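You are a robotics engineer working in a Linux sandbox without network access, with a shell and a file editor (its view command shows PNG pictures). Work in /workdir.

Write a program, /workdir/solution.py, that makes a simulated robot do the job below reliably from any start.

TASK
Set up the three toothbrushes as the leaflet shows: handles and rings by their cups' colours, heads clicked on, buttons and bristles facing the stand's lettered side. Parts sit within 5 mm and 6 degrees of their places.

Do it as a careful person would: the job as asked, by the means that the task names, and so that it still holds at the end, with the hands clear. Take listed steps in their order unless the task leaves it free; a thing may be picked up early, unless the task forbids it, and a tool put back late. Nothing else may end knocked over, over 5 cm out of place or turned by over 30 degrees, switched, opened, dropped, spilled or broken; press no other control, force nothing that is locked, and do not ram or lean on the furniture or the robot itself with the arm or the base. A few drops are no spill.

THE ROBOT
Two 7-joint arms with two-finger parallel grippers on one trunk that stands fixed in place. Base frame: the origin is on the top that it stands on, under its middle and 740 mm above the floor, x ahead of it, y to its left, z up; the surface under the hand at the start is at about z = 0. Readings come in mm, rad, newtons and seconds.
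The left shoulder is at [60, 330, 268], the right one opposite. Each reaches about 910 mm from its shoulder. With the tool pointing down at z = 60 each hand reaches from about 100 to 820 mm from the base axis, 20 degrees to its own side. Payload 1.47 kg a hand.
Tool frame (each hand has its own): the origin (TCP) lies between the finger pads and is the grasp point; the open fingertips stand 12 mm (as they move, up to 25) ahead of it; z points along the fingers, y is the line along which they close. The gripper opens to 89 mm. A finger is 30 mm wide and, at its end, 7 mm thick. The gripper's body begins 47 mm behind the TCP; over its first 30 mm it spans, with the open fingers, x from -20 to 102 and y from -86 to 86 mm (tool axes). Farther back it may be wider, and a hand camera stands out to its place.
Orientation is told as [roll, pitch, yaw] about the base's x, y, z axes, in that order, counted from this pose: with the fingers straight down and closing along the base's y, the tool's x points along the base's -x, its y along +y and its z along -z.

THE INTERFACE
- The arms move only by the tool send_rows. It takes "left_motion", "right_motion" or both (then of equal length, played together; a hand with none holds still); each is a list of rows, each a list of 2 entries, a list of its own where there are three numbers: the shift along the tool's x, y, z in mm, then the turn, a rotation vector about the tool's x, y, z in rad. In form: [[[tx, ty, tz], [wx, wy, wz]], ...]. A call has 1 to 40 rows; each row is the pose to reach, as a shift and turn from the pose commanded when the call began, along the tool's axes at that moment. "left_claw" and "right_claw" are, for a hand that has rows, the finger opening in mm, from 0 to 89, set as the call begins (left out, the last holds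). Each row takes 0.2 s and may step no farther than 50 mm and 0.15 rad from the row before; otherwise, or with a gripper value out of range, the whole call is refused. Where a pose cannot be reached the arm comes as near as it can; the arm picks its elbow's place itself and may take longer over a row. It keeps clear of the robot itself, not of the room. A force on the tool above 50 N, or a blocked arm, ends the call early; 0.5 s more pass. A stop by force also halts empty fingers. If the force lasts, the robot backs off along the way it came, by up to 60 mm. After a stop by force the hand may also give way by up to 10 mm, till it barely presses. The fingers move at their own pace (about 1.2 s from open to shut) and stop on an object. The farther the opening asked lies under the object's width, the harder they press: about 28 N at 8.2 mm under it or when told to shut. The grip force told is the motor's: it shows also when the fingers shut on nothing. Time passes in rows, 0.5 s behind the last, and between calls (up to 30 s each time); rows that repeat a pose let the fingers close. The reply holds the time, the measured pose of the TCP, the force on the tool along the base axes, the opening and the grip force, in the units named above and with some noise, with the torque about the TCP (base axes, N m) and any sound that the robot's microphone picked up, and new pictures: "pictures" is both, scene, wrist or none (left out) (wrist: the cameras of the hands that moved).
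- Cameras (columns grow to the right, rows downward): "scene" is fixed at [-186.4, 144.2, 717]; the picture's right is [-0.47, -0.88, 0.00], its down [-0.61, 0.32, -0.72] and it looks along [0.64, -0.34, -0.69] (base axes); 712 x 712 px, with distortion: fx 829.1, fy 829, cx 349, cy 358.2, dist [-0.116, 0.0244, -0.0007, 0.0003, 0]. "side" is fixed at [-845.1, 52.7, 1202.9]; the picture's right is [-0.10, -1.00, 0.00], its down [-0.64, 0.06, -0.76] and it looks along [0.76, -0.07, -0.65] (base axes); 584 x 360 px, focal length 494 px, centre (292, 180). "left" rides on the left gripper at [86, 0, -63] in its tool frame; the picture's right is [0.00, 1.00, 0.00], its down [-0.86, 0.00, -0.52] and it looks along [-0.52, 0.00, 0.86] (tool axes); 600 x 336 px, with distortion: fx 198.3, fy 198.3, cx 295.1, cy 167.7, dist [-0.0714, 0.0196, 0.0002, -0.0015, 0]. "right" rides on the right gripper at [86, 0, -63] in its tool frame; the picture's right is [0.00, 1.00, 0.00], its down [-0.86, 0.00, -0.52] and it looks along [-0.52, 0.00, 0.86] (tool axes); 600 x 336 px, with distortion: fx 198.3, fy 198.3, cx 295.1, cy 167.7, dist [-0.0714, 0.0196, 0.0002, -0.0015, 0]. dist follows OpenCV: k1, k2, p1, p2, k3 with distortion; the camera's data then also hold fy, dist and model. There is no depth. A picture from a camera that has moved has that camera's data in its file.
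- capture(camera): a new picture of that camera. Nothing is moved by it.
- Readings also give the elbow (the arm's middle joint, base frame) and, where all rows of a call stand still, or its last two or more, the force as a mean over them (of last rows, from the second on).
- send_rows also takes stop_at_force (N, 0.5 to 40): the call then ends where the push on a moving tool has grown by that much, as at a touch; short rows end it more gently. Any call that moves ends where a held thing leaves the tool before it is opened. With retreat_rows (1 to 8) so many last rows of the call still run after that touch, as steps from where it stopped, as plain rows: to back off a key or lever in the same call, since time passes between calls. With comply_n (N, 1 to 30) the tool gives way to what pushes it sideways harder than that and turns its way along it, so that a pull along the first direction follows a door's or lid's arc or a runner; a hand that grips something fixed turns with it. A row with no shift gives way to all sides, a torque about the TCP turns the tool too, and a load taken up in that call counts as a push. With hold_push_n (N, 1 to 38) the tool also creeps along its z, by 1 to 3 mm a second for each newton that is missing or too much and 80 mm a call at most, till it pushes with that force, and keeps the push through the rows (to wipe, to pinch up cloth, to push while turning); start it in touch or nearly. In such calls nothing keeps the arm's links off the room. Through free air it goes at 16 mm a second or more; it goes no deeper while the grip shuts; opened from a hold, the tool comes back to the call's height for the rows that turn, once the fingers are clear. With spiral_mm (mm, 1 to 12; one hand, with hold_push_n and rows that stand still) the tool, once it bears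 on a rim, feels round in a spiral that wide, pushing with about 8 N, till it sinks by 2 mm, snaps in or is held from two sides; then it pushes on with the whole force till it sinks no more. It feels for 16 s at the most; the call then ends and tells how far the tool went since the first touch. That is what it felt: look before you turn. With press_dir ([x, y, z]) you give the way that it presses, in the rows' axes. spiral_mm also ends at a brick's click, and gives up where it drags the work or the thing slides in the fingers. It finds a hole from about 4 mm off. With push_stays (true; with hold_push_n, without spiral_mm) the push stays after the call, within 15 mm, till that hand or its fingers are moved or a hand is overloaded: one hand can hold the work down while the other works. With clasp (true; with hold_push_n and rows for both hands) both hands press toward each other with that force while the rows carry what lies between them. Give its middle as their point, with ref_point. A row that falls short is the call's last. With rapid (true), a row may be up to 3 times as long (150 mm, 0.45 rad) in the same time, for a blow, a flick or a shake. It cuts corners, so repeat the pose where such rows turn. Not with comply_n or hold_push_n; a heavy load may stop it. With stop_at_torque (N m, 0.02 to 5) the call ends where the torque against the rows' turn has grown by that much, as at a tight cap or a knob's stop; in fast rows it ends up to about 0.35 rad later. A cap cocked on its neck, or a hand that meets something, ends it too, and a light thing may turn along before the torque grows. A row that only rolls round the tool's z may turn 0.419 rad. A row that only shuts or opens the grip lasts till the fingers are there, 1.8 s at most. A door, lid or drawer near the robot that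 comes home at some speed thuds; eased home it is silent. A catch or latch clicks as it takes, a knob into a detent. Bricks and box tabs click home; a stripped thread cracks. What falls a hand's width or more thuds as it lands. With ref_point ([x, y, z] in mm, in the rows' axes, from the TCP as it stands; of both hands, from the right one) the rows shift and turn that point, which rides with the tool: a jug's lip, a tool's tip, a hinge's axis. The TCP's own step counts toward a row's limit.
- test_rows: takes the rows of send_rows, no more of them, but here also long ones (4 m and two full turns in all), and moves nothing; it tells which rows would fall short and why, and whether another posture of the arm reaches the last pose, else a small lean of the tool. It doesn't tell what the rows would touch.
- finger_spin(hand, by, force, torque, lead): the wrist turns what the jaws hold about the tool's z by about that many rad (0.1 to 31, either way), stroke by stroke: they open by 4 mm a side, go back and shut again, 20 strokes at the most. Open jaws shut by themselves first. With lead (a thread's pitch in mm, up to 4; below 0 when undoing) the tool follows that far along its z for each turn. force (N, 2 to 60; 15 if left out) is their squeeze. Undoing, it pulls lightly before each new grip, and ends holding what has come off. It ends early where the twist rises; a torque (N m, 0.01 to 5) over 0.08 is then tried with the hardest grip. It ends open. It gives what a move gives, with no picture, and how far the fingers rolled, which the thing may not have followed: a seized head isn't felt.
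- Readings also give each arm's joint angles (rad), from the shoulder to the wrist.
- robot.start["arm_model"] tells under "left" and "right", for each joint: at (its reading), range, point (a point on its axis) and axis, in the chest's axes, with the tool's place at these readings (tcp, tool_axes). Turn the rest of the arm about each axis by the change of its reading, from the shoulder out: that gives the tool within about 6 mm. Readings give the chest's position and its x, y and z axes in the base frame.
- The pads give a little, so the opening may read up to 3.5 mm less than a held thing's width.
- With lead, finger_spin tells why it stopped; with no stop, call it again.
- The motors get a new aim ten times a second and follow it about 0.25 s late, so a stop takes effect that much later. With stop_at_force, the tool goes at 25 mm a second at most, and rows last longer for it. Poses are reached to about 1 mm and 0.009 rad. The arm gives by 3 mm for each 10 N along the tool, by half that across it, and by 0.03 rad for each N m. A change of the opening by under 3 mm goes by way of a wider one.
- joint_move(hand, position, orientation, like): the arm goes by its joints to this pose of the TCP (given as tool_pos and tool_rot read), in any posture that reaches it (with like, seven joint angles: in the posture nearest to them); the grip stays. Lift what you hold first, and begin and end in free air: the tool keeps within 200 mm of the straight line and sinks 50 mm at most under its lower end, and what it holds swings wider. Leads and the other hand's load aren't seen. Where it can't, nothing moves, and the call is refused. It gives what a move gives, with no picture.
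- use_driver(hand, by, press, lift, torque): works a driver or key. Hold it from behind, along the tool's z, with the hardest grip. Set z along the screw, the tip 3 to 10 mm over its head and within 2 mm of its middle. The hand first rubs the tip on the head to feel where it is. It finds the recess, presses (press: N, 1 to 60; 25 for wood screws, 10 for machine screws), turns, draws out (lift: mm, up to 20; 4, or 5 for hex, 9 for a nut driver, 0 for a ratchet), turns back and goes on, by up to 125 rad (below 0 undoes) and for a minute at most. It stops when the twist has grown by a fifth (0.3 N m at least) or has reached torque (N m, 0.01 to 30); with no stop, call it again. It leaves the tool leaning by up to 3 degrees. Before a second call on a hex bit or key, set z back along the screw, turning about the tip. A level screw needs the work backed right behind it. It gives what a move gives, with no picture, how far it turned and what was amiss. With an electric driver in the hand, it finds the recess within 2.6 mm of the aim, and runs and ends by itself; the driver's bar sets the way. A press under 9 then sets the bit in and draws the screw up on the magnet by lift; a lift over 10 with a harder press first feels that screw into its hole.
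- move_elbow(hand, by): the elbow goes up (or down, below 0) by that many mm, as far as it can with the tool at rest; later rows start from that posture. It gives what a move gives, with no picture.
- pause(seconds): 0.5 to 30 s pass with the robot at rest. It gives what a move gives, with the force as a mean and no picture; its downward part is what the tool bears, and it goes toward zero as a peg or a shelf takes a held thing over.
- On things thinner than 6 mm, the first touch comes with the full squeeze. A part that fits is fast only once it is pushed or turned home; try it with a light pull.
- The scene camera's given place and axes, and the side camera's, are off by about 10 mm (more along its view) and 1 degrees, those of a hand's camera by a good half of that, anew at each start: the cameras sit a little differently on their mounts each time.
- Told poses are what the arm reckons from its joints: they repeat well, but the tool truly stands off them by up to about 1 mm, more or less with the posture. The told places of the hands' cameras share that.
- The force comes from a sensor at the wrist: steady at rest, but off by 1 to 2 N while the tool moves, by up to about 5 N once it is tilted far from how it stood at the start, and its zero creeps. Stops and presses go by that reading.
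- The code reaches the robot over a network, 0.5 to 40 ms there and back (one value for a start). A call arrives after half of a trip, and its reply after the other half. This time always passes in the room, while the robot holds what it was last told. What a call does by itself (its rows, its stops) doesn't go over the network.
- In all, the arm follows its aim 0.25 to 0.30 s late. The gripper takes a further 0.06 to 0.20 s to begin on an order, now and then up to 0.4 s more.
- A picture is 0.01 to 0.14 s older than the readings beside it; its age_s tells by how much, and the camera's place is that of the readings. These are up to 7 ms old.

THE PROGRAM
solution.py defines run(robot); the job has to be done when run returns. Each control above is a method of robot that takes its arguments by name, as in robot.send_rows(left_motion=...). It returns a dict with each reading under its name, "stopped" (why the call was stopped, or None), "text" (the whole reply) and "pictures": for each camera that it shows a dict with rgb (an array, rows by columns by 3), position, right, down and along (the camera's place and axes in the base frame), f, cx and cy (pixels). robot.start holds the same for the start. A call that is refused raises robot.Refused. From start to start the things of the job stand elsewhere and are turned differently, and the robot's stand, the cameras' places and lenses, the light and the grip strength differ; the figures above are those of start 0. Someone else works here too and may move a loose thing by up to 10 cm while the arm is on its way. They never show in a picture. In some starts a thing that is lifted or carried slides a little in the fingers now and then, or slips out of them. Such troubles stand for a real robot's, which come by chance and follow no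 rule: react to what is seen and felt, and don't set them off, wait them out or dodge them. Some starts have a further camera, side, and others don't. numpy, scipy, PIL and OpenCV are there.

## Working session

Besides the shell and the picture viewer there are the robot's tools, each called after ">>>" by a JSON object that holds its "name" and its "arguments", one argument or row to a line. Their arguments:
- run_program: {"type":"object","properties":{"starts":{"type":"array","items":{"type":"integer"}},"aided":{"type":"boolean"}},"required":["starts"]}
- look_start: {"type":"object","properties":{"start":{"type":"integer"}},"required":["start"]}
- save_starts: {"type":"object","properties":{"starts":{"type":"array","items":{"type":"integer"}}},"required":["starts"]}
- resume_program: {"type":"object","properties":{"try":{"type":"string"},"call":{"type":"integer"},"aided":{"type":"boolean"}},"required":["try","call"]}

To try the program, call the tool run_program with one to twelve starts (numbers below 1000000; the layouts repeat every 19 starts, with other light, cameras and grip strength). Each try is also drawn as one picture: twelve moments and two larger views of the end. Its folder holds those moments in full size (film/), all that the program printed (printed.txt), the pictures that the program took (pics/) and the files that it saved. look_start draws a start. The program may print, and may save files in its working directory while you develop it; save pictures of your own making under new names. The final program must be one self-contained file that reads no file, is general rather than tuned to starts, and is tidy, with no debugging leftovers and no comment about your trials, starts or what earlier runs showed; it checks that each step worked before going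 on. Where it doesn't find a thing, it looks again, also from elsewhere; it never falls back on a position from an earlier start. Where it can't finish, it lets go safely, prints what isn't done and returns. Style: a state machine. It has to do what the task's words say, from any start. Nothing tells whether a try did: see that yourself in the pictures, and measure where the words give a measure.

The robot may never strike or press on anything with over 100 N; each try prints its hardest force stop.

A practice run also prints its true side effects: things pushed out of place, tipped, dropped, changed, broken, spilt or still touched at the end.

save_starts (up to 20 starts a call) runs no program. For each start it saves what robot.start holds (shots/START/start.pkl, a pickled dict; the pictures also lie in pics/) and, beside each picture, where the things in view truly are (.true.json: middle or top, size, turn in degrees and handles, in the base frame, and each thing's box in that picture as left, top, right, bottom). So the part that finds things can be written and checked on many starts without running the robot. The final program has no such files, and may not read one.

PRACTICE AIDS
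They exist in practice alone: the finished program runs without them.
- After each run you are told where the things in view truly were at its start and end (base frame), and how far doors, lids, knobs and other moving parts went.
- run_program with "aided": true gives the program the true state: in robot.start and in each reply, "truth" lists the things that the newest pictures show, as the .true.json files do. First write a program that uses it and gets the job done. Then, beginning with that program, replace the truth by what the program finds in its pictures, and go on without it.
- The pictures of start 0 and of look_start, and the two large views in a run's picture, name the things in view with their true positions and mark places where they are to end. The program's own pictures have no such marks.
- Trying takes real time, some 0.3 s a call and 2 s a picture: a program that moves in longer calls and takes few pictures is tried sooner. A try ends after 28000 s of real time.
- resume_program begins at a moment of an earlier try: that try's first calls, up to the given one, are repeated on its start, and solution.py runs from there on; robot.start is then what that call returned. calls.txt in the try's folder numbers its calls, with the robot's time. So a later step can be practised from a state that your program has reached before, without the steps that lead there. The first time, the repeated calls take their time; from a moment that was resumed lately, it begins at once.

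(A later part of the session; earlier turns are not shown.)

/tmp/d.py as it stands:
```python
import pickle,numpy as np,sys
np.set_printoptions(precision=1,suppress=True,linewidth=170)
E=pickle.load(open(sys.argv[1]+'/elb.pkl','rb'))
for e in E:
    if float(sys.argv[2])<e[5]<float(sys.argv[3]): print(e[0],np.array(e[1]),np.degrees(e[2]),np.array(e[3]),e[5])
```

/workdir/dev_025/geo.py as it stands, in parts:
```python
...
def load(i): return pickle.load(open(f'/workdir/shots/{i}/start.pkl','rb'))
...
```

>>> {"name": "run_program", "arguments": {
  "starts": [34,35,36,37,38,39,40,41,42,43,44,48],
  "aided": true
}}

```text
start 34: the program ran to its end; ended at 1044 s after 688 calls; force stops 0; side effects: none; picture: runs/032_start34/film.png
truly, at the start (base frame, mm): charging stand middle [420.0, 209.0, 17.0], turned -93.0 degrees; pink toothbrush handle middle [445.0, 465.0, 88.0], turned -60.0 degrees; pink ring middle [264.0, 140.0, 4.0], turned -44.0 degrees; yellow toothbrush handle middle [445.0, 395.0, 88.0], turned -115.0 degrees; yellow ring middle [340.0, 361.0, 4.0], turned 16.0 degrees; teal toothbrush handle middle [445.0, 535.0, 88.0], turned -80.0 degrees; teal ring middle [282.0, 380.0, 4.0], turned 17.0 degrees; brush head middle [443.0, 6.0, 52.0], turned -110.0 degrees; brush head middle [443.0, -55.0, 52.0], turned -75.0 degrees; brush head middle [444.0, -116.0, 52.0], turned -55.0 degrees; leaflet middle [616.0, 97.0, 133.0], turned -98.0 degrees
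truly, at the end (base frame, mm): charging stand middle [420.0, 209.0, 17.0], turned -93.0 degrees; pink toothbrush handle middle [431.0, 284.0, 91.0], turned -92.0 degrees; pink ring middle [432.0, 284.0, 150.0], turned 132.0 degrees; yellow toothbrush handle middle [427.0, 208.0, 91.0], turned -92.0 degrees; yellow ring middle [427.0, 207.0, 150.0], turned -10.0 degrees; teal toothbrush handle middle [423.0, 133.0, 91.0], turned -92.0 degrees; teal ring middle [422.0, 133.0, 150.0], turned -145.0 degrees; brush head middle [443.0, 6.0, 52.0], turned -110.0 degrees; brush head middle [443.0, -55.0, 52.0], turned -75.0 degrees; brush head middle [444.0, -116.0, 52.0], turned -55.0 degrees
handle, head for the teal handle.
..................................................................................................................................................................................................................................................................................................................................................................................................................................................................................................................................................................................................................................................................................................................................................................................................................................................................................................................................................................................................................................................................................................................................................................................................................................................................................................................................................................................................................................................................................................................................................................................................................................................................................................................................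..............................................................................................................................................................................................................................................................................................................................................................................................................................................................................................................................................................................................................................................................................................................................................................
pictures 84 troubles 16 done 6 drops 2 tests 154 6 102 real 1279

start 35: the program ran to its end; ended at 1542 s after 2020 calls; force stops 0; side effects: none; picture: runs/032_start35/film.png
truly, at the start (base frame, mm): charging stand middle [408.0, 214.0, 17.0], turned -70.0 degrees; pink toothbrush handle middle [445.0, 465.0, 88.0], turned -60.0 degrees; pink ring middle [128.0, 142.0, 4.0], turned 76.0 degrees; yellow toothbrush handle middle [445.0, 395.0, 88.0], turned -115.0 degrees; yellow ring middle [235.0, 296.0, 4.0], turned -92.0 degrees; teal toothbrush handle middle [445.0, 535.0, 88.0], turned -80.0 degrees; teal ring middle [225.0, 198.0, 4.0], turned -17.0 degrees; brush head middle [443.0, 6.0, 52.0], turned -110.0 degrees; brush head middle [443.0, -55.0, 52.0], turned -75.0 degrees; brush head middle [444.0, -116.0, 52.0], turned -55.0 degrees; leaflet middle [623.0, 58.0, 133.0], turned -86.0 degrees
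truly, at the end (base frame, mm): charging stand middle [408.0, 214.0, 17.0], turned -70.0 degrees; pink toothbrush handle middle [387.0, 287.0, 91.0], turned -70.0 degrees; pink ring middle [387.0, 287.0, 150.0], turned -106.0 degrees; yellow toothbrush handle middle [414.0, 215.0, 91.0], turned -69.0 degrees; yellow ring middle [414.0, 215.0, 150.0], turned 6.0 degrees; teal toothbrush handle middle [440.0, 144.0, 91.0], turned -70.0 degrees; teal ring middle [441.0, 144.0, 150.0], turned -126.0 degrees; brush head middle [385.0, 287.0, 194.0], turned -74.0 degrees; brush head middle [439.0, 143.0, 194.0], turned -69.0 degrees; brush head middle [412.0, 215.0, 194.0], turned -69.0 degrees
hree toothbrushes are set up.
....................................................................................................................................................................................................................................................................................................................................................................................................................................................................................................................................................................................................................................................................................................................................................................................................................................................................................................................................................................................................................................................................................................................................................................................................................................................................................................................................................................................................................................................................................................................................................................................................................................................................................................................................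............................................................................................................................................................................................................................................................................................................................................................................................................................................................................................................................................................................................................................................................................................................................................................
pictures 117 troubles 5 done 9 drops 4 tests 1216 1011 903 real 2676

start 36: the program ran to its end; ended at 1117 s after 756 calls; force stops 0; side effects: none; picture: runs/032_start36/film.png
truly, at the start (base frame, mm): charging stand middle [247.0, -135.0, 17.0], turned 160.0 degrees; pink toothbrush handle middle [163.0, 113.0, 88.0], turned -15.0 degrees; pink ring middle [334.0, -297.0, 4.0], turned 153.0 degrees; yellow toothbrush handle middle [212.0, 64.0, 88.0], turned -70.0 degrees; yellow ring middle [208.0, -327.0, 4.0], turned 34.0 degrees; teal toothbrush handle middle [113.0, 163.0, 88.0], turned -35.0 degrees; teal ring middle [267.0, -332.0, 4.0], turned -46.0 degrees; brush head middle [486.0, -213.0, 52.0], turned -65.0 degrees; brush head middle [529.0, -256.0, 52.0], turned -30.0 degrees; brush head middle [572.0, -299.0, 52.0], turned -10.0 degrees; leaflet middle [615.0, -56.0, 133.0], turned -48.0 degrees
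truly, at the end (base frame, mm): charging stand middle [247.0, -135.0, 17.0], turned 160.0 degrees; pink toothbrush handle middle [317.0, -166.0, 91.0], turned 160.0 degrees; pink ring middle [317.0, -166.0, 150.0], turned 25.0 degrees; yellow toothbrush handle middle [245.0, -141.0, 91.0], turned 160.0 degrees; yellow ring middle [245.0, -141.0, 150.0], turned 79.0 degrees; teal toothbrush handle middle [174.0, -113.0, 91.0], turned 161.0 degrees; teal ring middle [174.0, -113.0, 150.0], turned 59.0 degrees; brush head middle [246.0, -139.0, 194.0], turned 159.0 degrees; brush head middle [317.0, -165.0, 194.0], turned 159.0 degrees; brush head middle [174.0, -112.0, 194.0], turned 159.0 degrees; leaflet middle [619.0, -50.0, 133.0], turned -46.0 degrees
The three toothbrushes are set up.
............................................................................................................................................................................................................................................................................................................................................................................................................................................................................................................................................................................................................................................................................................................................................................................................................................................................................................................................................................................................................................................................................................................................................................................................................................................................................................................................................................................................................................................................................................................................................................................................................................................................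....................................................................................................................................................................................................................................................................................................................................................................................................................................................................................................................................................................................................................................................................................................................................................................................................................................
pictures 93 troubles 6 done 9 drops 3 tests 163 0 116 real 1456

start 37: the program ran to its end; ended at 1274 s after 854 calls; force stops 0; side effects: none; picture: runs/032_start37/film.png
truly, at the start (base frame, mm): charging stand middle [385.0, -90.0, 17.0], turned -132.0 degrees; pink toothbrush handle middle [445.0, 165.0, 88.0], turned -60.0 degrees; pink ring middle [268.0, -295.0, 4.0], turned -164.0 degrees; yellow toothbrush handle middle [445.0, 95.0, 88.0], turned -115.0 degrees; yellow ring middle [256.0, 102.0, 4.0], turned -172.0 degrees; teal toothbrush handle middle [445.0, 235.0, 88.0], turned -80.0 degrees; teal ring middle [211.0, -21.0, 4.0], turned -96.0 degrees; brush head middle [443.0, -294.0, 52.0], turned -110.0 degrees; brush head middle [443.0, -355.0, 52.0], turned -75.0 degrees; brush head middle [444.0, -416.0, 52.0], turned -55.0 degrees; leaflet middle [651.0, -262.0, 133.0], turned -93.0 degrees
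truly, at the end (base frame, mm): charging stand middle [385.0, -90.0, 17.0], turned -132.0 degrees; pink toothbrush handle middle [440.0, -37.0, 91.0], turned -134.0 degrees; pink ring middle [439.0, -37.0, 150.0], turned -106.0 degrees; yellow toothbrush handle middle [390.0, -94.0, 91.0], turned -131.0 degrees; yellow ring middle [391.0, -94.0, 150.0], turned 162.0 degrees; teal toothbrush handle middle [339.0, -151.0, 91.0], turned -133.0 degrees; teal ring middle [339.0, -151.0, 150.0], turned -138.0 degrees; brush head middle [389.0, -93.0, 194.0], turned -131.0 degrees; brush head middle [338.0, -150.0, 194.0], turned -132.0 degrees; brush head middle [438.0, -36.0, 194.0], turned -132.0 degrees; leaflet middle [651.0, -262.0, 133.0], turned -93.0 degrees
he three toothbrushes are set up.
.......................................................................................................................................................................................................................................................................................................................................................................................................................................................................................................................................................................................................................................................................................................................................................................................................................................................................................................................................................................................................................................................................................................................................................................................................................................................................................................................................................................................................................................................................................................................................................................................................................................................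.........................................................................................................................................................................................................................................................................................................................................................................................................................................................................................................................................................................................................................................................................................................................................................................................................................................
pictures 109 troubles 6 done 9 drops 1 tests 184 6 132 real 1635

start 38: the program ran to its end; ended at 834 s after 594 calls; force stops 0; side effects: none; picture: runs/032_start38/film.png
truly, at the start (base frame, mm): charging stand middle [430.0, -117.0, 17.0], turned -99.0 degrees; pink toothbrush handle middle [269.0, 78.0, 88.0], turned -15.0 degrees; pink ring middle [511.0, -245.0, 4.0], turned -56.0 degrees; yellow toothbrush handle middle [318.0, 28.0, 88.0], turned -70.0 degrees; yellow ring middle [228.0, -176.0, 4.0], turned -40.0 degrees; teal toothbrush handle middle [219.0, 127.0, 88.0], turned -35.0 degrees; teal ring middle [257.0, -235.0, 4.0], turned -79.0 degrees; brush head middle [592.0, -248.0, 52.0], turned -65.0 degrees; brush head middle [636.0, -291.0, 52.0], turned -30.0 degrees; brush head middle [678.0, -334.0, 52.0], turned -10.0 degrees; leaflet middle [642.0, 26.0, 133.0], turned -45.0 degrees
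truly, at the end (base frame, mm): charging stand middle [430.0, -117.0, 17.0], turned -99.0 degrees; pink toothbrush handle middle [448.0, -43.0, 91.0], turned -99.0 degrees; pink ring middle [459.0, -86.0, 12.0], turned 136.0 degrees; yellow toothbrush handle middle [437.0, -119.0, 91.0], turned -99.0 degrees; yellow ring middle [436.0, -119.0, 150.0], turned 121.0 degrees; teal toothbrush handle middle [425.0, -193.0, 91.0], turned -98.0 degrees; teal ring middle [257.0, -235.0, 4.0], turned -79.0 degrees; brush head middle [592.0, -248.0, 52.0], turned -65.0 degrees; brush head middle [636.0, -291.0, 52.0], turned -30.0 degrees; brush head middle [678.0, -334.0, 52.0], turned -10.0 degrees
andle, head for the teal handle.
...............................................................................................................................................................................................................................................................................................................................................................................................................................................................................................................................................................................................................................................................................................................................................................................................................................................................................................................................................................................................................................................................................................................................................................................................................................................................................................................................................................................................................................................................................................................................................................................................................................................................................................................................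.................................................................................................................................................................................................................................................................................................................................................................................................................................................................................................................................................................................................................................................................................................................................................................
pictures 68 troubles 16 done 4 drops 2 tests 159 39 105 real 1095

start 39: the program ran to its end; ended at 1599 s after 1026 calls; force stops 0; side effects: none; picture: runs/032_start39/film.png
truly, at the start (base frame, mm): charging stand middle [407.0, -133.0, 17.0], turned -80.0 degrees; pink toothbrush handle middle [445.0, 165.0, 88.0], turned -60.0 degrees; pink ring middle [305.0, -241.0, 4.0], turned 166.0 degrees; yellow toothbrush handle middle [445.0, 95.0, 88.0], turned -115.0 degrees; yellow ring middle [361.0, 84.0, 4.0], turned 60.0 degrees; teal toothbrush handle middle [445.0, 235.0, 88.0], turned -80.0 degrees; teal ring middle [266.0, -74.0, 4.0], turned 54.0 degrees; brush head middle [443.0, -294.0, 52.0], turned -110.0 degrees; brush head middle [443.0, -355.0, 52.0], turned -75.0 degrees; brush head middle [444.0, -416.0, 52.0], turned -55.0 degrees; leaflet middle [619.0, -85.0, 133.0], turned -90.0 degrees
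truly, at the end (base frame, mm): charging stand middle [407.0, -133.0, 17.0], turned -80.0 degrees; pink toothbrush handle middle [387.0, 353.0, 12.0], turned 33.0 degrees; pink ring middle [305.0, -241.0, 4.0], turned 166.0 degrees; yellow toothbrush handle middle [412.0, -132.0, 91.0], turned -79.0 degrees; yellow ring middle [412.0, -132.0, 150.0], turned -71.0 degrees; teal toothbrush handle middle [427.0, -206.0, 91.0], turned -82.0 degrees; teal ring middle [427.0, -206.0, 150.0], turned -152.0 degrees; brush head middle [411.0, -132.0, 194.0], turned -79.0 degrees; brush head middle [443.0, -355.0, 52.0], turned -75.0 degrees; brush head middle [425.0, -207.0, 194.0], turned -80.0 degrees
 ring, head for the pink handle.
...........................................................................................................................................................................................................................................................................................................................................................................................................................................................................................................................................................................................................................................................................................................................................................................................................................................................................................................................................................................................................................................................................................................................................................................................................................................................................................................................................................................................................................................................................................................................................................................................................................................................................................................................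.....................................................................................................................................................................................................................................................................................................................................................................................................................................................................................................................................................................................................................................................................................................................................................................
pictures 134 troubles 10 done 6 drops 2 tests 216 8 181 real 2143

start 40: the program ran to its end; ended at 800 s after 562 calls; force stops 0; side effects: none; picture: runs/032_start40/film.png
truly, at the start (base frame, mm): charging stand middle [375.0, -178.0, 17.0], turned 109.0 degrees; pink toothbrush handle middle [269.0, 78.0, 88.0], turned -15.0 degrees; pink ring middle [451.0, -356.0, 4.0], turned 159.0 degrees; yellow toothbrush handle middle [318.0, 28.0, 88.0], turned -70.0 degrees; yellow ring middle [202.0, -184.0, 4.0], turned -162.0 degrees; teal toothbrush handle middle [219.0, 127.0, 88.0], turned -35.0 degrees; teal ring middle [317.0, -313.0, 4.0], turned 131.0 degrees; brush head middle [592.0, -248.0, 52.0], turned -65.0 degrees; brush head middle [636.0, -291.0, 52.0], turned -30.0 degrees; brush head middle [678.0, -334.0, 52.0], turned -10.0 degrees; leaflet middle [622.0, -42.0, 133.0], turned -41.0 degrees
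truly, at the end (base frame, mm): charging stand middle [375.0, -178.0, 17.0], turned 109.0 degrees; pink toothbrush handle middle [395.0, -253.0, 91.0], turned 110.0 degrees; pink ring middle [395.0, -252.0, 150.0], turned -167.0 degrees; yellow toothbrush handle middle [369.0, -179.0, 91.0], turned 110.0 degrees; yellow ring middle [369.0, -179.0, 150.0], turned -115.0 degrees; teal toothbrush handle middle [345.0, -108.0, 91.0], turned 109.0 degrees; teal ring middle [345.0, -109.0, 150.0], turned -71.0 degrees; brush head middle [592.0, -248.0, 52.0], turned -65.0 degrees; brush head middle [636.0, -291.0, 52.0], turned -30.0 degrees; brush head middle [678.0, -334.0, 52.0], turned -10.0 degrees
 handle, head for the teal handle.
......................................................................................................................................................................................................................................................................................................................................................................................................................................................................................................................................................................................................................................................................................................................................................................................................................................................................................................................................................................................................................................................................................................................................................................................................................................................................................................................................................................................................................................................................................................................................................................................................................................................................................................................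..........................................................................................................................................................................................................................................................................................................................................................................................................................................................................................................................................................................................................................................................................................................................................................................
pictures 71 troubles 16 done 6 drops 2 tests 136 9 80 real 1027

start 41: the program ran to its end; ended at 1275 s after 936 calls; force stops 0; side effects: none; picture: runs/032_start41/film.png
truly, at the start (base frame, mm): charging stand middle [414.0, -88.0, 17.0], turned -98.0 degrees; pink toothbrush handle middle [445.0, 165.0, 88.0], turned -60.0 degrees; pink ring middle [293.0, -169.0, 4.0], turned -138.0 degrees; yellow toothbrush handle middle [445.0, 95.0, 88.0], turned -115.0 degrees; yellow ring middle [304.0, 93.0, 4.0], turned -102.0 degrees; teal toothbrush handle middle [445.0, 235.0, 88.0], turned -80.0 degrees; teal ring middle [228.0, -68.0, 4.0], turned -14.0 degrees; brush head middle [443.0, -294.0, 52.0], turned -110.0 degrees; brush head middle [443.0, -355.0, 52.0], turned -75.0 degrees; brush head middle [444.0, -416.0, 52.0], turned -55.0 degrees; leaflet middle [640.0, -225.0, 133.0], turned -83.0 degrees
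truly, at the end (base frame, mm): charging stand middle [414.0, -88.0, 17.0], turned -98.0 degrees; pink toothbrush handle middle [432.0, -13.0, 91.0], turned -97.0 degrees; pink ring middle [432.0, -13.0, 150.0], turned 74.0 degrees; yellow toothbrush handle middle [420.0, -89.0, 91.0], turned -97.0 degrees; yellow ring middle [420.0, -89.0, 150.0], turned -3.0 degrees; teal toothbrush handle middle [410.0, -164.0, 91.0], turned -99.0 degrees; teal ring middle [410.0, -164.0, 150.0], turned -136.0 degrees; brush head middle [419.0, -89.0, 194.0], turned -100.0 degrees; brush head middle [430.0, -13.0, 194.0], turned -97.0 degrees; brush head middle [409.0, -164.0, 194.0], turned -98.0 degrees; leaflet middle [640.0, -226.0, 133.0], turned -83.0 degrees
e three toothbrushes are set up.
.................................................................................................................................................................................................................................................................................................................................................................................................................................................................................................................................................................................................................................................................................................................................................................................................................................................................................................................................................................................................................................................................................................................................................................................................................................................................................................................................................................................................................................................................................................................................................................................................................................................................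...............................................................................................................................................................................................................................................................................................................................................................................................................................................................................................................................................................................................................................................................................................................................................................................................................................
pictures 105 troubles 4 done 9 drops 1 tests 231 51 187 real 1687

start 42: the program ran to its end; ended at 1309 s after 883 calls; force stops 0; side effects: none; picture: runs/032_start42/film.png
truly, at the start (base frame, mm): charging stand middle [424.0, 255.0, 17.0], turned -151.0 degrees; pink toothbrush handle middle [445.0, 465.0, 88.0], turned -60.0 degrees; pink ring middle [245.0, 181.0, 4.0], turned -178.0 degrees; yellow toothbrush handle middle [445.0, 395.0, 88.0], turned -115.0 degrees; yellow ring middle [294.0, 392.0, 4.0], turned -30.0 degrees; teal toothbrush handle middle [445.0, 535.0, 88.0], turned -80.0 degrees; teal ring middle [168.0, 267.0, 4.0], turned -50.0 degrees; brush head middle [443.0, 6.0, 52.0], turned -110.0 degrees; brush head middle [443.0, -55.0, 52.0], turned -75.0 degrees; brush head middle [444.0, -116.0, 52.0], turned -55.0 degrees; leaflet middle [655.0, 114.0, 133.0], turned -90.0 degrees
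truly, at the end (base frame, mm): charging stand middle [424.0, 255.0, 17.0], turned -151.0 degrees; pink toothbrush handle middle [493.0, 286.0, 91.0], turned -152.0 degrees; pink ring middle [493.0, 286.0, 150.0], turned -179.0 degrees; yellow toothbrush handle middle [428.0, 249.0, 91.0], turned -151.0 degrees; yellow ring middle [428.0, 250.0, 150.0], turned -135.0 degrees; teal toothbrush handle middle [361.0, 213.0, 91.0], turned -150.0 degrees; teal ring middle [361.0, 213.0, 150.0], turned -91.0 degrees; brush head middle [492.0, 288.0, 194.0], turned -150.0 degrees; brush head middle [361.0, 214.0, 194.0], turned -150.0 degrees; brush head middle [427.0, 251.0, 194.0], turned -150.0 degrees
he three toothbrushes are set up.
.......................................................................................................................................................................................................................................................................................................................................................................................................................................................................................................................................................................................................................................................................................................................................................................................................................................................................................................................................................................................................................................................................................................................................................................................................................................................................................................................................................................................................................................................................................................................................................................................................................................................................................................................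.........................................................................................................................................................................................................................................................................................................................................................................................................................................................................................................................................................................................................................................................................................................................................................................
pictures 108 troubles 5 done 9 drops 4 tests 189 7 142 real 1668

start 43: the program ran to its end; ended at 1255 s after 15145 calls; force stops 1, the hardest at 50 N; side effects: none; picture: runs/032_start43/film.png
truly, at the start (base frame, mm): charging stand middle [286.0, -102.0, 17.0], turned 17.0 degrees; pink toothbrush handle middle [127.0, 148.0, 88.0], turned -15.0 degrees; pink ring middle [206.0, -258.0, 4.0], turned -79.0 degrees; yellow toothbrush handle middle [177.0, 99.0, 88.0], turned -70.0 degrees; yellow ring middle [213.0, 35.0, 4.0], turned -40.0 degrees; teal toothbrush handle middle [78.0, 198.0, 88.0], turned -35.0 degrees; teal ring middle [130.0, -168.0, 4.0], turned 131.0 degrees; brush head middle [451.0, -178.0, 52.0], turned -65.0 degrees; brush head middle [494.0, -221.0, 52.0], turned -30.0 degrees; brush head middle [537.0, -263.0, 52.0], turned -10.0 degrees; leaflet middle [522.0, 35.0, 133.0], turned -38.0 degrees
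truly, at the end (base frame, mm): charging stand middle [286.0, -102.0, 17.0], turned 17.0 degrees; pink toothbrush handle middle [211.0, -119.0, 91.0], turned 19.0 degrees; pink ring middle [206.0, -258.0, 4.0], turned -79.0 degrees; yellow toothbrush handle middle [285.0, -97.0, 91.0], turned 18.0 degrees; yellow ring middle [285.0, -97.0, 150.0], turned 111.0 degrees; teal toothbrush handle middle [358.0, -75.0, 91.0], turned 17.0 degrees; teal ring middle [130.0, -168.0, 4.0], turned 131.0 degrees; brush head middle [451.0, -178.0, 52.0], turned -65.0 degrees; brush head middle [494.0, -221.0, 52.0], turned -30.0 degrees; brush head middle [537.0, -263.0, 52.0], turned -10.0 degrees; leaflet middle [522.0, 35.0, 133.0], turned -38.0 degrees
ead for the teal handle.
..................................................................................................................................................................................................................................................................................................................................................................................................................................................................................................................................................................................................................................................................................................................................................................................................................................................................................................................................................................................................................................................................................................................................................................................................................................................................................................................................................................................................................................................................................................................................................................................................................................................................................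..............................................................................................................................................................................................................................................................................................................................................................................................................................................................................................................................................................................................................................................................................................................................................................................................................
pictures 83 troubles 16 done 4 drops 1 tests 14668 14529 17260 real 18718

start 44: the program ran to its end; ended at 1255 s after 868 calls; force stops 0; side effects: none; picture: runs/032_start44/film.png
truly, at the start (base frame, mm): charging stand middle [331.0, -74.0, 17.0], turned -74.0 degrees; pink toothbrush handle middle [163.0, 113.0, 88.0], turned -15.0 degrees; pink ring middle [234.0, -151.0, 4.0], turned -110.0 degrees; yellow toothbrush handle middle [212.0, 64.0, 88.0], turned -70.0 degrees; yellow ring middle [120.0, -207.0, 4.0], turned 0.0 degrees; teal toothbrush handle middle [113.0, 163.0, 88.0], turned -35.0 degrees; teal ring middle [243.0, -211.0, 4.0], turned 102.0 degrees; brush head middle [486.0, -213.0, 52.0], turned -65.0 degrees; brush head middle [529.0, -256.0, 52.0], turned -30.0 degrees; brush head middle [572.0, -299.0, 52.0], turned -10.0 degrees; leaflet middle [540.0, 43.0, 133.0], turned -43.0 degrees
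truly, at the end (base frame, mm): charging stand middle [331.0, -74.0, 17.0], turned -74.0 degrees; pink toothbrush handle middle [315.0, 1.0, 91.0], turned -74.0 degrees; pink ring middle [315.0, 1.0, 150.0], turned -100.0 degrees; yellow toothbrush handle middle [337.0, -73.0, 91.0], turned -74.0 degrees; yellow ring middle [337.0, -73.0, 150.0], turned -153.0 degrees; teal toothbrush handle middle [357.0, -146.0, 91.0], turned -72.0 degrees; teal ring middle [358.0, -146.0, 150.0], turned -28.0 degrees; brush head middle [335.0, -74.0, 194.0], turned -74.0 degrees; brush head middle [314.0, 0.0, 194.0], turned -74.0 degrees; brush head middle [356.0, -147.0, 194.0], turned -74.0 degrees; leaflet middle [540.0, 43.0, 133.0], turned -43.0 degrees
e three toothbrushes are set up.
.......................................................................................................................................................................................................................................................................................................................................................................................................................................................................................................................................................................................................................................................................................................................................................................................................................................................................................................................................................................................................................................................................................................................................................................................................................................................................................................................................................................................................................................................................................................................................................................................................................................................................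.........................................................................................................................................................................................................................................................................................................................................................................................................................................................................................................................................................................................................................................................................................................................................................................................................................
pictures 100 troubles 5 done 9 drops 3 tests 202 33 181 real 1691

start 48: the program ran to its end; ended at 946 s after 701 calls; force stops 0; side effects: none; picture: runs/032_start48/film.png
truly, at the start (base frame, mm): charging stand middle [333.0, -100.0, 17.0], turned -60.0 degrees; pink toothbrush handle middle [163.0, 113.0, 88.0], turned -15.0 degrees; pink ring middle [399.0, -298.0, 4.0], turned -14.0 degrees; yellow toothbrush handle middle [212.0, 64.0, 88.0], turned -70.0 degrees; yellow ring middle [217.0, -149.0, 4.0], turned 109.0 degrees; teal toothbrush handle middle [113.0, 163.0, 88.0], turned -35.0 degrees; teal ring middle [231.0, -289.0, 4.0], turned -174.0 degrees; brush head middle [486.0, -213.0, 52.0], turned -65.0 degrees; brush head middle [529.0, -256.0, 52.0], turned -30.0 degrees; brush head middle [572.0, -299.0, 52.0], turned -10.0 degrees; leaflet middle [475.0, 44.0, 133.0], turned -40.0 degrees
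truly, at the end (base frame, mm): charging stand middle [333.0, -100.0, 17.0], turned -60.0 degrees; pink toothbrush handle middle [300.0, -32.0, 91.0], turned -61.0 degrees; pink ring middle [399.0, -298.0, 4.0], turned -14.0 degrees; yellow toothbrush handle middle [339.0, -97.0, 91.0], turned -61.0 degrees; yellow ring middle [59.0, -49.0, 4.0], turned 114.0 degrees; teal toothbrush handle middle [377.0, -162.0, 91.0], turned -60.0 degrees; teal ring middle [231.0, -289.0, 4.0], turned -174.0 degrees; brush head middle [486.0, -213.0, 52.0], turned -65.0 degrees; brush head middle [529.0, -256.0, 52.0], turned -30.0 degrees; brush head middle [572.0, -299.0, 52.0], turned -10.0 degrees; leaflet middle [475.0, 44.0, 133.0], turned -40.0 degrees
andle, head for the teal handle.
........................................................................................................................................................................................................................................................................................................................................................................................................................................................................................................................................................................................................................................................................................................................................................................................................................................................................................................................................................................................................................................................................................................................................................................................................................................................................................................................................................................................................................................................................................................................................................................................................................................................................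........................................................................................................................................................................................................................................................................................................................................................................................................................................................................................................................................................................................................................................................................................................................................................................................................................
pictures 64 troubles 16 done 3 drops 1 tests 152 25 112 real 1203
```

```bash
cd /workdir; for s in 34 38 39 40 43 48 35; do echo "== $s"; grep -v '^\.\.\.\.' runs/032_start$s/printed.txt | grep -E '^[a-z]+( \(.*\))?:|FORCED|strokes|cannot carry|! .*(stopped|reach)|Error' | cut -c1-130 | uniq -c | head -24; done
```

```text
== 34
      1     FORCED DROP pink handle [444.2 465.  179.8]
      1 carry (pink handle): dropped on purpose
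      1 place (pink handle): there is no way to its place
      1     FORCED DROP teal handle [456.3 509.7 260.1]
      1 carry (teal handle): dropped on purpose
      1 carry (teal handle): it slipped out of the fingers
      1     FORCED DROP pink ring [338.  203.9 219.2]
      1 place (pink ring): something fell
     11 nudge (head for the yellow handle): no hand can get at it
== 38
      1     FORCED DROP teal handle [332.3 -45.8 225.9]
      1 carry (teal handle): something fell
      1 pick (yellow ring): the fingers didn't close on it
      2     cannot carry left
      1     FORCED DROP pink ring [465.3 -99.5 216.3]
      1 place (pink ring): something fell
      1     strokes 0 []
      1 nudge (pink ring): no hand can get at it
      1     strokes 0 []
      1 nudge (pink ring): no hand can get at it
      1     strokes 0 []
      1 nudge (pink ring): no hand can get at it
      1     strokes 0 []
      1 nudge (pink ring): no hand can get at it
      1     strokes 0 []
      1 nudge (pink ring): no hand can get at it
      1     strokes 0 []
      1 nudge (pink ring): no hand can get at it
      1     strokes 0 []
      1 nudge (pink ring): no hand can get at it
      1     strokes 0 []
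      1 nudge (pink ring): no hand can get at it
      1     strokes 0 []
      1 nudge (pink ring): no hand can get at it
== 39
      1     FORCED DROP yellow handle [436.7  37.2 224.2]
      1 carry (yellow handle): something fell
      1     FORCED DROP pink handle [444.8 165.4 202.4]
      1 carry (pink handle): dropped on purpose
      7 locate (pink handle): no hand can look at it
      1     FORCED DROP head for the teal handle [ 444.6 -414.1  262.4]
      1 carry (head for the teal handle): something fell
== 40
      1     FORCED DROP yellow handle [320.6  20.8 225.1]
      1 carry (yellow handle): dropped on purpose
      1     FORCED DROP yellow ring [ 230. -183.  216.]
      1 place (yellow ring): something fell
      1     FORCED DROP teal ring [ 320.5 -274.   253.4]
      1 place (teal ring): something fell
      1 pick (teal ring): the fingers met something on the way down
     12 nudge (head for the yellow handle): no hand can get at it
== 43
      6 locate (teal handle): no hand can look at it
      1     FORCED DROP yellow ring [223.   15.3 251.2]
      1 place (yellow ring): something fell
      1       ! 626.6 stopped in row 3 (left hand): the force on the tool passed its limit at 50 N (the readings are from after the stop);
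      1 pick (yellow ring): stopped in row 3 (left hand): the force on the tool passed its limit at 50 N (the readings are from after the 
      2     cannot carry left
      1     strokes 94 [('left', [176.0, -246.0, 2.0], [74.0, -31.0, 0.0])]
      1 nudge (pink ring): no hand can get at it
      2     cannot carry left
      1     strokes 94 [('left', [176.0, -245.0, 2.0], [74.0, -31.0, 0.0])]
      1 nudge (pink ring): no hand can get at it
      2     cannot carry left
      1     strokes 94 [('left', [176.0, -245.0, 2.0], [74.0, -31.0, 0.0])]
      1 nudge (pink ring): no hand can get at it
      2     cannot carry left
      1     strokes 94 [('left', [176.0, -245.0, 2.0], [74.0, -31.0, 0.0])]
      1 nudge (pink ring): no hand can get at it
      2     cannot carry left
      1     strokes 94 [('left', [176.0, -246.0, 2.0], [74.0, -31.0, 0.0])]
      1 nudge (pink ring): no hand can get at it
      2     cannot carry left
      1     strokes 94 [('left', [176.0, -245.0, 2.0], [74.0, -31.0, 0.0])]
      1 nudge (pink ring): no hand can get at it
      2     cannot carry left
== 48
      1     FORCED DROP yellow ring [ 217.6 -148.9  216.7]
      1 place (yellow ring): something fell
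      1     strokes 1 [('left', [15.0, -60.0, 27.0], [74.0, 31.0, 0.0])]
      1 nudge (yellow ring): no hand can get at it
      1     strokes 8 [('left', [27.0, -55.0, 27.0], [74.0, 31.0, 0.0])]
      1 nudge (yellow ring): no hand can get at it
      1     strokes 0 []
      1 nudge (yellow ring): no hand can get at it
      1     strokes 0 []
      1 nudge (yellow ring): no hand can get at it
      1     strokes 0 []
      1 nudge (yellow ring): no hand can get at it
      1     strokes 0 []
      1 nudge (yellow ring): no hand can get at it
      1     strokes 1 [('left', [14.0, -60.0, 26.0], [74.0, 31.0, 0.0])]
      1 nudge (yellow ring): no hand can get at it
      1     strokes 1 [('left', [14.0, -60.0, 26.0], [74.0, 31.0, 0.0])]
      1 nudge (yellow ring): no hand can get at it
      1     strokes 0 []
      1 nudge (yellow ring): no hand can get at it
      1     strokes 0 []
      1 nudge (yellow ring): no hand can get at it
      1     strokes 0 []
      1 nudge (yellow ring): no hand can get at it
== 35
      1     FORCED DROP yellow handle [434.8 338.9 224.3]
      1 carry (yellow handle): dropped on purpose
      1 carry (teal handle): something fell
      1     cannot carry left
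      1     cannot carry right
      1     FORCED DROP teal ring [327.9 172.8 251.5]
      1 place (teal ring): something fell
      1     FORCED DROP head for the yellow handle [ 445.4 -113.4  292.6]
      1 carry (head for the yellow handle): something fell
      1     FORCED DROP head for the teal handle [443.6  58.8 291.7]
      1 carry (head for the teal handle): something fell
```

```bash
cd /workdir && python3 - <<'EOF'
import pickle,collections,re,numpy as np
np.set_printoptions(precision=0,suppress=True)
for s in (43,35):
    W=pickle.load(open(f'runs/032_start{s}/why.pkl','rb'))
    c=collections.Counter((w[0],round(w[1])) for w in W); print(s,c.most_common(6))
    c=collections.Counter(re.sub(r'[-\d.]+','#',w[2])[:330] for w in W)
    for k,n in c.most_common(3): print(n,k)
    w=W[len(W)//2]; print(w[0],w[1],w[2],w[3][0][0],w[3][-1][0])
EOF
```

```text
43 [(('left', 1223), 970), (('left', 1158), 920), (('left', 733), 919), (('left', 806), 919), (('left', 1021), 919), (('left', 1090), 918)]
3074 left hand would fall short: row #, #, #, #, #, # (row #: the arm would meet the other arm; short by # mm and # rad; another posture of the arm reaches the last pose)
1404 left hand would fall short: row #, #, #, #, #, #, # (row #: the arm would meet the other arm; short by # mm and # rad; another posture of the arm reaches the last pose)
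1184 left hand would fall short: row #, #, #, #, #, #, #, #, #, #, #, # (row #: the arm would meet the other arm; short by # mm and # rad; another posture of the arm reaches the last pose)
left 996.6 left hand would fall short: row 1, 2, 3, 4, 5, 6 (row 1: the arm would meet the other arm; short by 19.0 mm and 0.0 rad; another posture of the arm reaches the last pose) [ 205. -262.  119.] [ 211. -123.  175.]
35 [(('right', 712), 978), (('right', 700), 21), (('right', 862), 9), (('right', 594), 3)]
596 right hand would fall short: row #, #, # (row #: the arm would meet the other arm; short by # mm and # rad; another posture of the arm reaches the last pose)
242 right hand would fall short: row #, # (row #: the arm would meet the other arm; short by # mm and # rad; another posture of the arm reaches the last pose)
114 right hand would fall short: row #, #, #, # (row #: the arm would meet the other arm; short by # mm and # rad; another posture of the arm reaches the last pose)
right 712.1 right hand would fall short: row 2, 3 (row 2: the arm would meet the other arm; short by 9.0 mm and 0.0 rad; another posture of the arm reaches the last pose) [125. 142. 135.] [ 326. -283.  300.]
```

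```bash
cd /workdir && for s in 34 40; do echo "== $s"; grep -v '^\.\.\.\.' runs/032_start$s/printed.txt | grep -n -B22 -m1 'nudge (head' | cut -c1-140; grep -m1 ' parts ' runs/032_start$s/printed.txt; done; echo; grep -v '^\.\.\.\.' runs/032_start39/printed.txt | grep -A22 -m1 'FORCED DROP pink' | cut -c1-140
```

```text
== 34
168-[841s/1072] inspect pink ring
169-    #68 pink handle IN_CUP+ a=0.82 d=[-0.1  0.1  0. ] err [-0.3  1.   0.1] yaw 0.9 tilt 0.8/0
170-    seated True left askew [2.1] 0.0
171-[844s/1077] locate teal ring
172-    #69 teal ring STANDING a=1.00 d=[ 0.8 -0.3  0. ] err [-0.1 -0.5  0. ] tilt 0.0/0
173-[862s/1093] pick teal ring
174-    hover left ([160.0, 24.0], 1.0)  roll 0.17 unreachable 0
175-    #70 teal ring STANDING a=1.00 d=[-1.8  0.1 -0. ] err [-2.  -0.4  0. ] tilt 0.0/0
176-[881s/1112] place teal ring
177-    #71 teal ring GRIPPED a=0.29 d=[ 0.  -0.8 -0.1] err [ 1.6 -0.3 -0.4] tilt 0.1/0
178-    grip [0. 0. 0.] [0. 0. 0.] err [ 1.6  0.5 -0.3] tilt 0.3/0
179-    #71 teal handle IN_CUP+ a=0.99 d=[ 0.1 -0.  -0.1] err [-0.3  0.3 -0.2] yaw -0.7 tilt 0.4/0
180-    push True [ 0.6 -0.5  0.1] gap 22.4
181-[904s/1141] inspect teal ring
182-    #72 teal handle IN_CUP+ a=0.79 d=[-0.1  0.  -0. ] err [ 0.3  0.6 -0.2] yaw -0.1 tilt 0.5/0
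183-    seated True left askew [0.5] 0.0
184-[907s/1146] locate head for the yellow handle
185-    #73 head for the yel STANDING a=0.92 d=[2.5 0.3 0. ] err [ 0.3  0.1 -0.5] yaw -15.0 tilt 0.2/0
186-    #73 head for the yel STANDING+ a=0.90 d=[ 0.  -0.1  0. ] err [ 0.6 -0.1 -0.5] yaw 1.9 tilt 0.3/0
187-[915s/1154] pick head for the yellow handle
188-    hover left None down roll 2.52 unreachable 0
189-[915s/1155] nudge head for the yellow handle
190:nudge (head for the yellow handle): no hand can get at it
    parts [446, 393, 5] [446, 467, 5] [445, 535, 5] [342, 364, 0] [262, 142, 0] [281, 380, 0] [442, -55, 12] [443, -115, 12] [445, 6, 12]
== 40
135-    hover right ([340.0, 0.0], 1.0)  roll 2.64 unreachable 0
136-    #55 teal ring STANDING a=1.00 d=[ 0.1 -0.3 -0. ] err [0.6 0.1 0. ] tilt 0.2/180
137-pick (teal ring): the fingers met something on the way down
138-[585s/787] recover teal ring
139-[593s/800] locate teal ring
140-[593s/800] pick teal ring
141-    hover right ([0.0, 24.0], 1.0)  roll 1.79 unreachable 0
142-    #56 teal ring STANDING a=0.97 d=[-0.4  0.3 -0. ] err [0.2 0.4 0. ] tilt 0.2/180
143-[613s/821] place teal ring
144-    #57 teal ring GRIPPED a=0.58 d=[-0.2 -1.3  0.4] err [-0.6 -1.5  0.3] tilt 0.6/180
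145-    grip [0. 0. 0.] [0. 0. 0.] err [-0.4 -0.2 -0.1] tilt 0.1/180
146-    #57 teal handle IN_CUP+ a=0.94 d=[ 0.1 -0.1 -0. ] err [ 0.1 -0.9 -0.1] yaw 0.7 tilt 0.4/0
147-    push True [ 0.   0.2 -0. ] gap 22.4
148-[637s/857] inspect teal ring
149-    #58 teal handle IN_CUP+ a=0.81 d=[ 0.1 -0.1 -0. ] err [ 0.  -0.9 -0.1] yaw 0.0 tilt 0.6/0
150-    seated True right askew [-0.6] 0.0
151-[661s/880] locate head for the yellow handle
152-    #59 head for the yel STANDING a=0.97 d=[1.6 0.8 0. ] err [-0.1 -0.3 -0.4] yaw -15.0 tilt 0.1/0
153-    #59 head for the yel STANDING+ a=0.97 d=[0. 0. 0.] err [ 0.3 -0.4 -0.4] yaw 0.3 tilt 0.2/0
154-[670s/890] pick head for the yellow handle
155-    hover right None down roll 2.36 unreachable 0
156-[670s/891] nudge head for the yellow handle
157:nudge (head for the yellow handle): no hand can get at it
    parts [318, 30, 5] [265, 81, 5] [219, 130, 5] [200, -183, 0] [450, -357, 0] [316, -314, 0] [635, -291, 12] [678, -334, 12] [594, -249, 12]

    FORCED DROP pink handle [444.8 165.4 202.4]
carry (pink handle): dropped on purpose
[387s/532] recover pink handle
[397s/540] search pink handle
    find [36, 37, 38] [369.1 151.1  35.5] err [-1.9 -2.9  8.5] yaw -4.2 tilt 108.7/107
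[412s/562] locate pink handle
    #39 pink handle LYING x1 a=0.84 at [363.7 157.8  34.7] err [-7.3  3.8  7.7] yaw -2.2 tilt 108.5/107
    #40 pink handle LYING x2 a=0.78 at [369.4 154.1  28.1] err [-1.6  0.1  1.1] yaw -3.1 tilt 106.1/107
[429s/582] pick pink handle
    hover right ([0.0, -55.0], 62.0) down roll 2.29 unreachable 4
    #41 pink handle LYING x3 a=0.73 at [369.5 153.7  28.2] err [-1.5 -0.3  1.2] yaw -3.0 tilt 106.1/107
    #42 pink handle LYING x3 a=0.75 at [369.6 153.9  28.1] err [-1.4 -0.1  1.1] yaw -3.2 tilt 106.0/107
    #43 pink handle LYING x3 a=0.70 at [369.3 153.8  28.4] err [-1.7 -0.2  1.4] yaw -3.1 tilt 106.2/107
[473s/638] place pink handle
    #44 pink handle GRIPPED a=1.00 d=[2.3 0.2 0.7] err [-0.8 -1.2  0.5] yaw 8.2 tilt 0.6/0
    grip [-1.9 -0.9  1.2] [-0.4  0.5  0. ] err [-0.8 -1.2  0.5] yaw 8.2 tilt 0.6/0
    push True [0.4 0.7 0.3] gap 26.4
[504s/691] locate pink handle
locate (pink handle): no hand can look at it
[509s/823] recover pink handle
[547s/850] search pink handle
    find [45, 46, 47] [331.2 168.6  16.9] err [ 32.2 -31.4 -66.1] yaw 116.5 tilt 114.2/0
[567s/873] locate pink handle
```

```bash
cd /workdir && grep -v '^\.\.\.\.' runs/032_start43/printed.txt | grep -B6 -A3 -m2 'no hand can look' | cut -c1-140; grep -v '^\.\.\.\.' runs/032_start43/printed.txt | grep -A42 -m1 'FORCED DROP' | cut -c1-140; python3 /tmp/d.py runs/032_start43 615 745 | tail -32
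```

```text
    #28 teal handle STANDING a=0.34 d=[-15.6  -9.6   0.3] err [ 408.2 -243.4   -4.8] yaw -9.5 tilt 0.7/0
    #29 teal handle STANDING a=0.33 d=[-16.4  -9.3   0.3] err [ 407.5 -243.2   -4.7] yaw -9.5 tilt 0.7/0
    find [27, 28, 29] False
[283s/432] search teal handle
    find [30, 31, 32] [-16.8 279.7  10.1] err [-94.8  81.7 -77.9] yaw 84.4 tilt 125.2/0
[298s/453] locate teal handle
locate (teal handle): no hand can look at it
[298s/453] recover teal handle
[306s/460] search teal handle
    find [33, 34, 35] [-32.3 293.6   2.6] err [-110.3   95.6  -85.4] yaw 80.8 tilt 130.8/0
[320s/479] locate teal handle
locate (teal handle): no hand can look at it
[320s/479] recover teal handle
[328s/487] search teal handle
    find [36, 37, 38] [  5.  260.7  13.8] err [-73.   62.7 -74.2] yaw 83.3 tilt 91.3/0
    FORCED DROP yellow ring [223.   15.3 251.2]
      ! 578.0 heard: thud
place (yellow ring): something fell
[578s/798] recover yellow ring
[585s/804] search yellow ring
    find [65, 66, 67] [201.3  58.8   4. ] err [-0.7  0.8  0. ] tilt 0.1/0
[601s/823] locate yellow ring
    #68 yellow ring STANDING a=1.00 d=[ 1.2 -0.7  0. ] err [0.5 0.2 0. ] tilt 0.1/0
[614s/836] pick yellow ring
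    hover left ([80.0, 0.0], 1.0)  roll -0.16 unreachable 0
    #69 yellow ring STANDING a=1.00 d=[-1.4  0.5  0. ] err [-0.9  0.7  0.1] tilt 0.1/0
      ! 626.6 stopped in row 3 (left hand): the force on the tool passed its limit at 50 N (the readings are from after the stop); the
pick (yellow ring): stopped in row 3 (left hand): the force on the tool passed its limit at 50 N (the readings are from after the stop); the
[627s/851] recover yellow ring
[634s/860] place yellow ring
    #70 yellow ring GRIPPED a=0.77 d=[ 0.1 -0.1 -0.4] err [-0.9  1.3 -0. ] tilt 0.1/0
    grip [ 0.2 -0.   0.4] [-0.1 -0.2  0. ] err [-0.9  1.3 -0. ] tilt 0.1/0
    push True [  0.5  -0.3 -22.4] gap 22.4
[651s/884] locate yellow ring
    #71 yellow ring STANDING a=1.00 d=[ 1.3 -1.1 -0. ] err [ 0.3  0.9 -0. ] tilt 0.1/0
[656s/890] pick yellow ring
    hover left ([300.0, 0.0], 1.0)  roll 2.26 unreachable 0
    #72 yellow ring STANDING a=1.00 d=[ 0.1 -0.6 -0. ] err [ 0.4  0.3 -0. ] tilt 0.1/0
[668s/905] place yellow ring
    #73 yellow ring GRIPPED a=0.57 d=[ 0.1  0.3 -0.1] err [-0.   0.2 -0.9] tilt 0.0/0
    grip [0. 0. 0.] [0. 0. 0.] err [-0.1 -0.1 -0.8] tilt 0.2/0
    #73 yellow handle IN_CUP+ a=0.93 d=[ 0.3 -0.1  0. ] err [-0.1  0.3  0. ] yaw -1.0 tilt 0.1/0
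    push True [ 0.2 -0.5 -0.4] gap 22.4
[691s/940] inspect yellow ring
    #74 yellow handle IN_CUP+ a=0.74 d=[ 0.  -0.1  0. ] err [-0.2  0.4  0. ] yaw -1.0 tilt 0.1/0
    seated True left askew [-0.4] 0.0
[694s/944] locate pink ring
    #75 pink ring STANDING a=0.97 d=[0.2 1.1 0. ] err [-0.6  0.2  0.1] tilt 0.1/0
[702s/954] pick pink ring
    cannot carry left
    cannot carry left
    hover right None down roll 0.17 unreachable 1728
[733s/2818] nudge pink ring
    strokes 94 [('left', [176.0, -246.0, 2.0], [74.0, -31.0, 0.0])]
nudge (pink ring): no hand can get at it
[733s/3189] recover pink ring
[770s/3197] locate pink ring
    #76 pink ring STANDING a=0.90 d=[-0.   0.2  0. ] err [-0.6  0.4  0.2] tilt 0.0/0
left [250.5  24.7  26.9] [ -0.2  -0.4 129.6] [ 97.9 265.1 556.1] 647.1
left [250.5  24.8  26.9] [  0.1   0.  129.6] [ 98.  266.  556.1] 648.8
left [250.1  25.   92. ] [ -0.2  -0.1 129.6] [ 70.1 318.  564.8] 650.6
left [249.9  25.4 126.8] [-0.2  0.2 79. ] [ 60.9 345.1 565. ] 653.1
left [249.7  25.9  91.3] [-0.1  0.1 50.3] [ 74.  321.1 565. ] 654.9
left [249.7  25.7  91.4] [-0.2  0.1 50.3] [ 73.1 322.  564.8] 655.6
left [250.5  24.3  91.2] [-0.2  0.2 -2.6] [ 75.8 321.  565. ] 658.4
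left [251.5  24.4  91.2] [-0.2 -0.3 -9.9] [ 75.8 321.  565. ] 659.4
left [251.5  24.4  91.2] [-0.2 -0.3 -9.8] [ 75.8 321.  565. ] 660.2
left [251.5  23.   91. ] [  0.3   0.3 -10.3] [ 77.  317.9 565. ] 661.4
left [251.4  23.3  25.5] [ 0.  -0.2 -9.9] [ 96.  260.9 555.1] 664.6
left [251.4  22.9  26.3] [-0.1 -0.2 -9.9] [ 95.2 262.  555.9] 666.7
left [250.9  23.9  71.1] [-0.1 -0.2 -9.9] [ 81.  303.9 563.8] 668.3
left [253.6  15.1 251.2] [ 0.  -0.1 -2.5] [ 56.9 387.9 560.1] 670.5
left [269.5 -44.4 251.3] [ 0.2 -0.3 56. ] [ 68.7 324.1 566. ] 672.6
left [284.6 -96.7 251.4] [  0.1  -0.1 107.5] [ 88.2 276.  559. ] 674.6
left [284.9 -97.  216. ] [  0.   -0.5 107.4] [ 91.9 267.  556.8] 676.7
left [284.9 -97.1 216.5] [  0.   -0.5 107.4] [ 92.  268.1 557. ] 677.5
left [284.9 -96.2 216.4] [  0.   -0.5 107.4] [ 92.1 267.9 558. ] 678.7
left [284.9 -96.2 216.4] [  0.   -0.5 107.4] [ 92.  268.1 556.8] 679.5
left [285.2 -97.1 171.9] [  0.   -0.5 107.4] [ 98.1 255.  553. ] 686.8
left [285.2 -97.1 171.9] [  0.   -0.5 107.4] [ 98.1 255.  553. ] 687.7
left [285.3 -97.  171.9] [  0.2   0.  107.4] [ 98.  256.  553.8] 689.5
left [284.8 -96.5 236.9] [  0.2   0.  107.4] [ 89.2 274.  558.9] 691.2
left [284.8 -96.4 236.8] [  0.2   0.  107.4] [ 89.2 274.  558.9] 692.7
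left [284.8 -96.4 236.8] [  0.2   0.  107.4] [ 89.2 274.  558.9] 693.5
right [ 224.6 -615.7  300.1] [  0.    0.2 120. ] [ -58. -295.  539.] 695.9
left [ 229.5 -210.2  237.5] [-0.4 20.8 77.7] [ 92.  252.1 553.9] 699.0
left [ 204.9 -259.3   92.1] [-0.1 30.2 64.9] [132.9 169.9 508. ] 701.2
left [ 205.2 -258.3   91.3] [-0.2 30.2 64.9] [133.  171.  509.1] 702.0
left [ 206.  -261.5   93.8] [-0.2 12.1 85.1] [ 88.  146.  500.3] 707.1
left [ 205.8 -261.5   93.7] [-0.2 12.2 85.1] [ 88.  146.  500.3] 732.7
```

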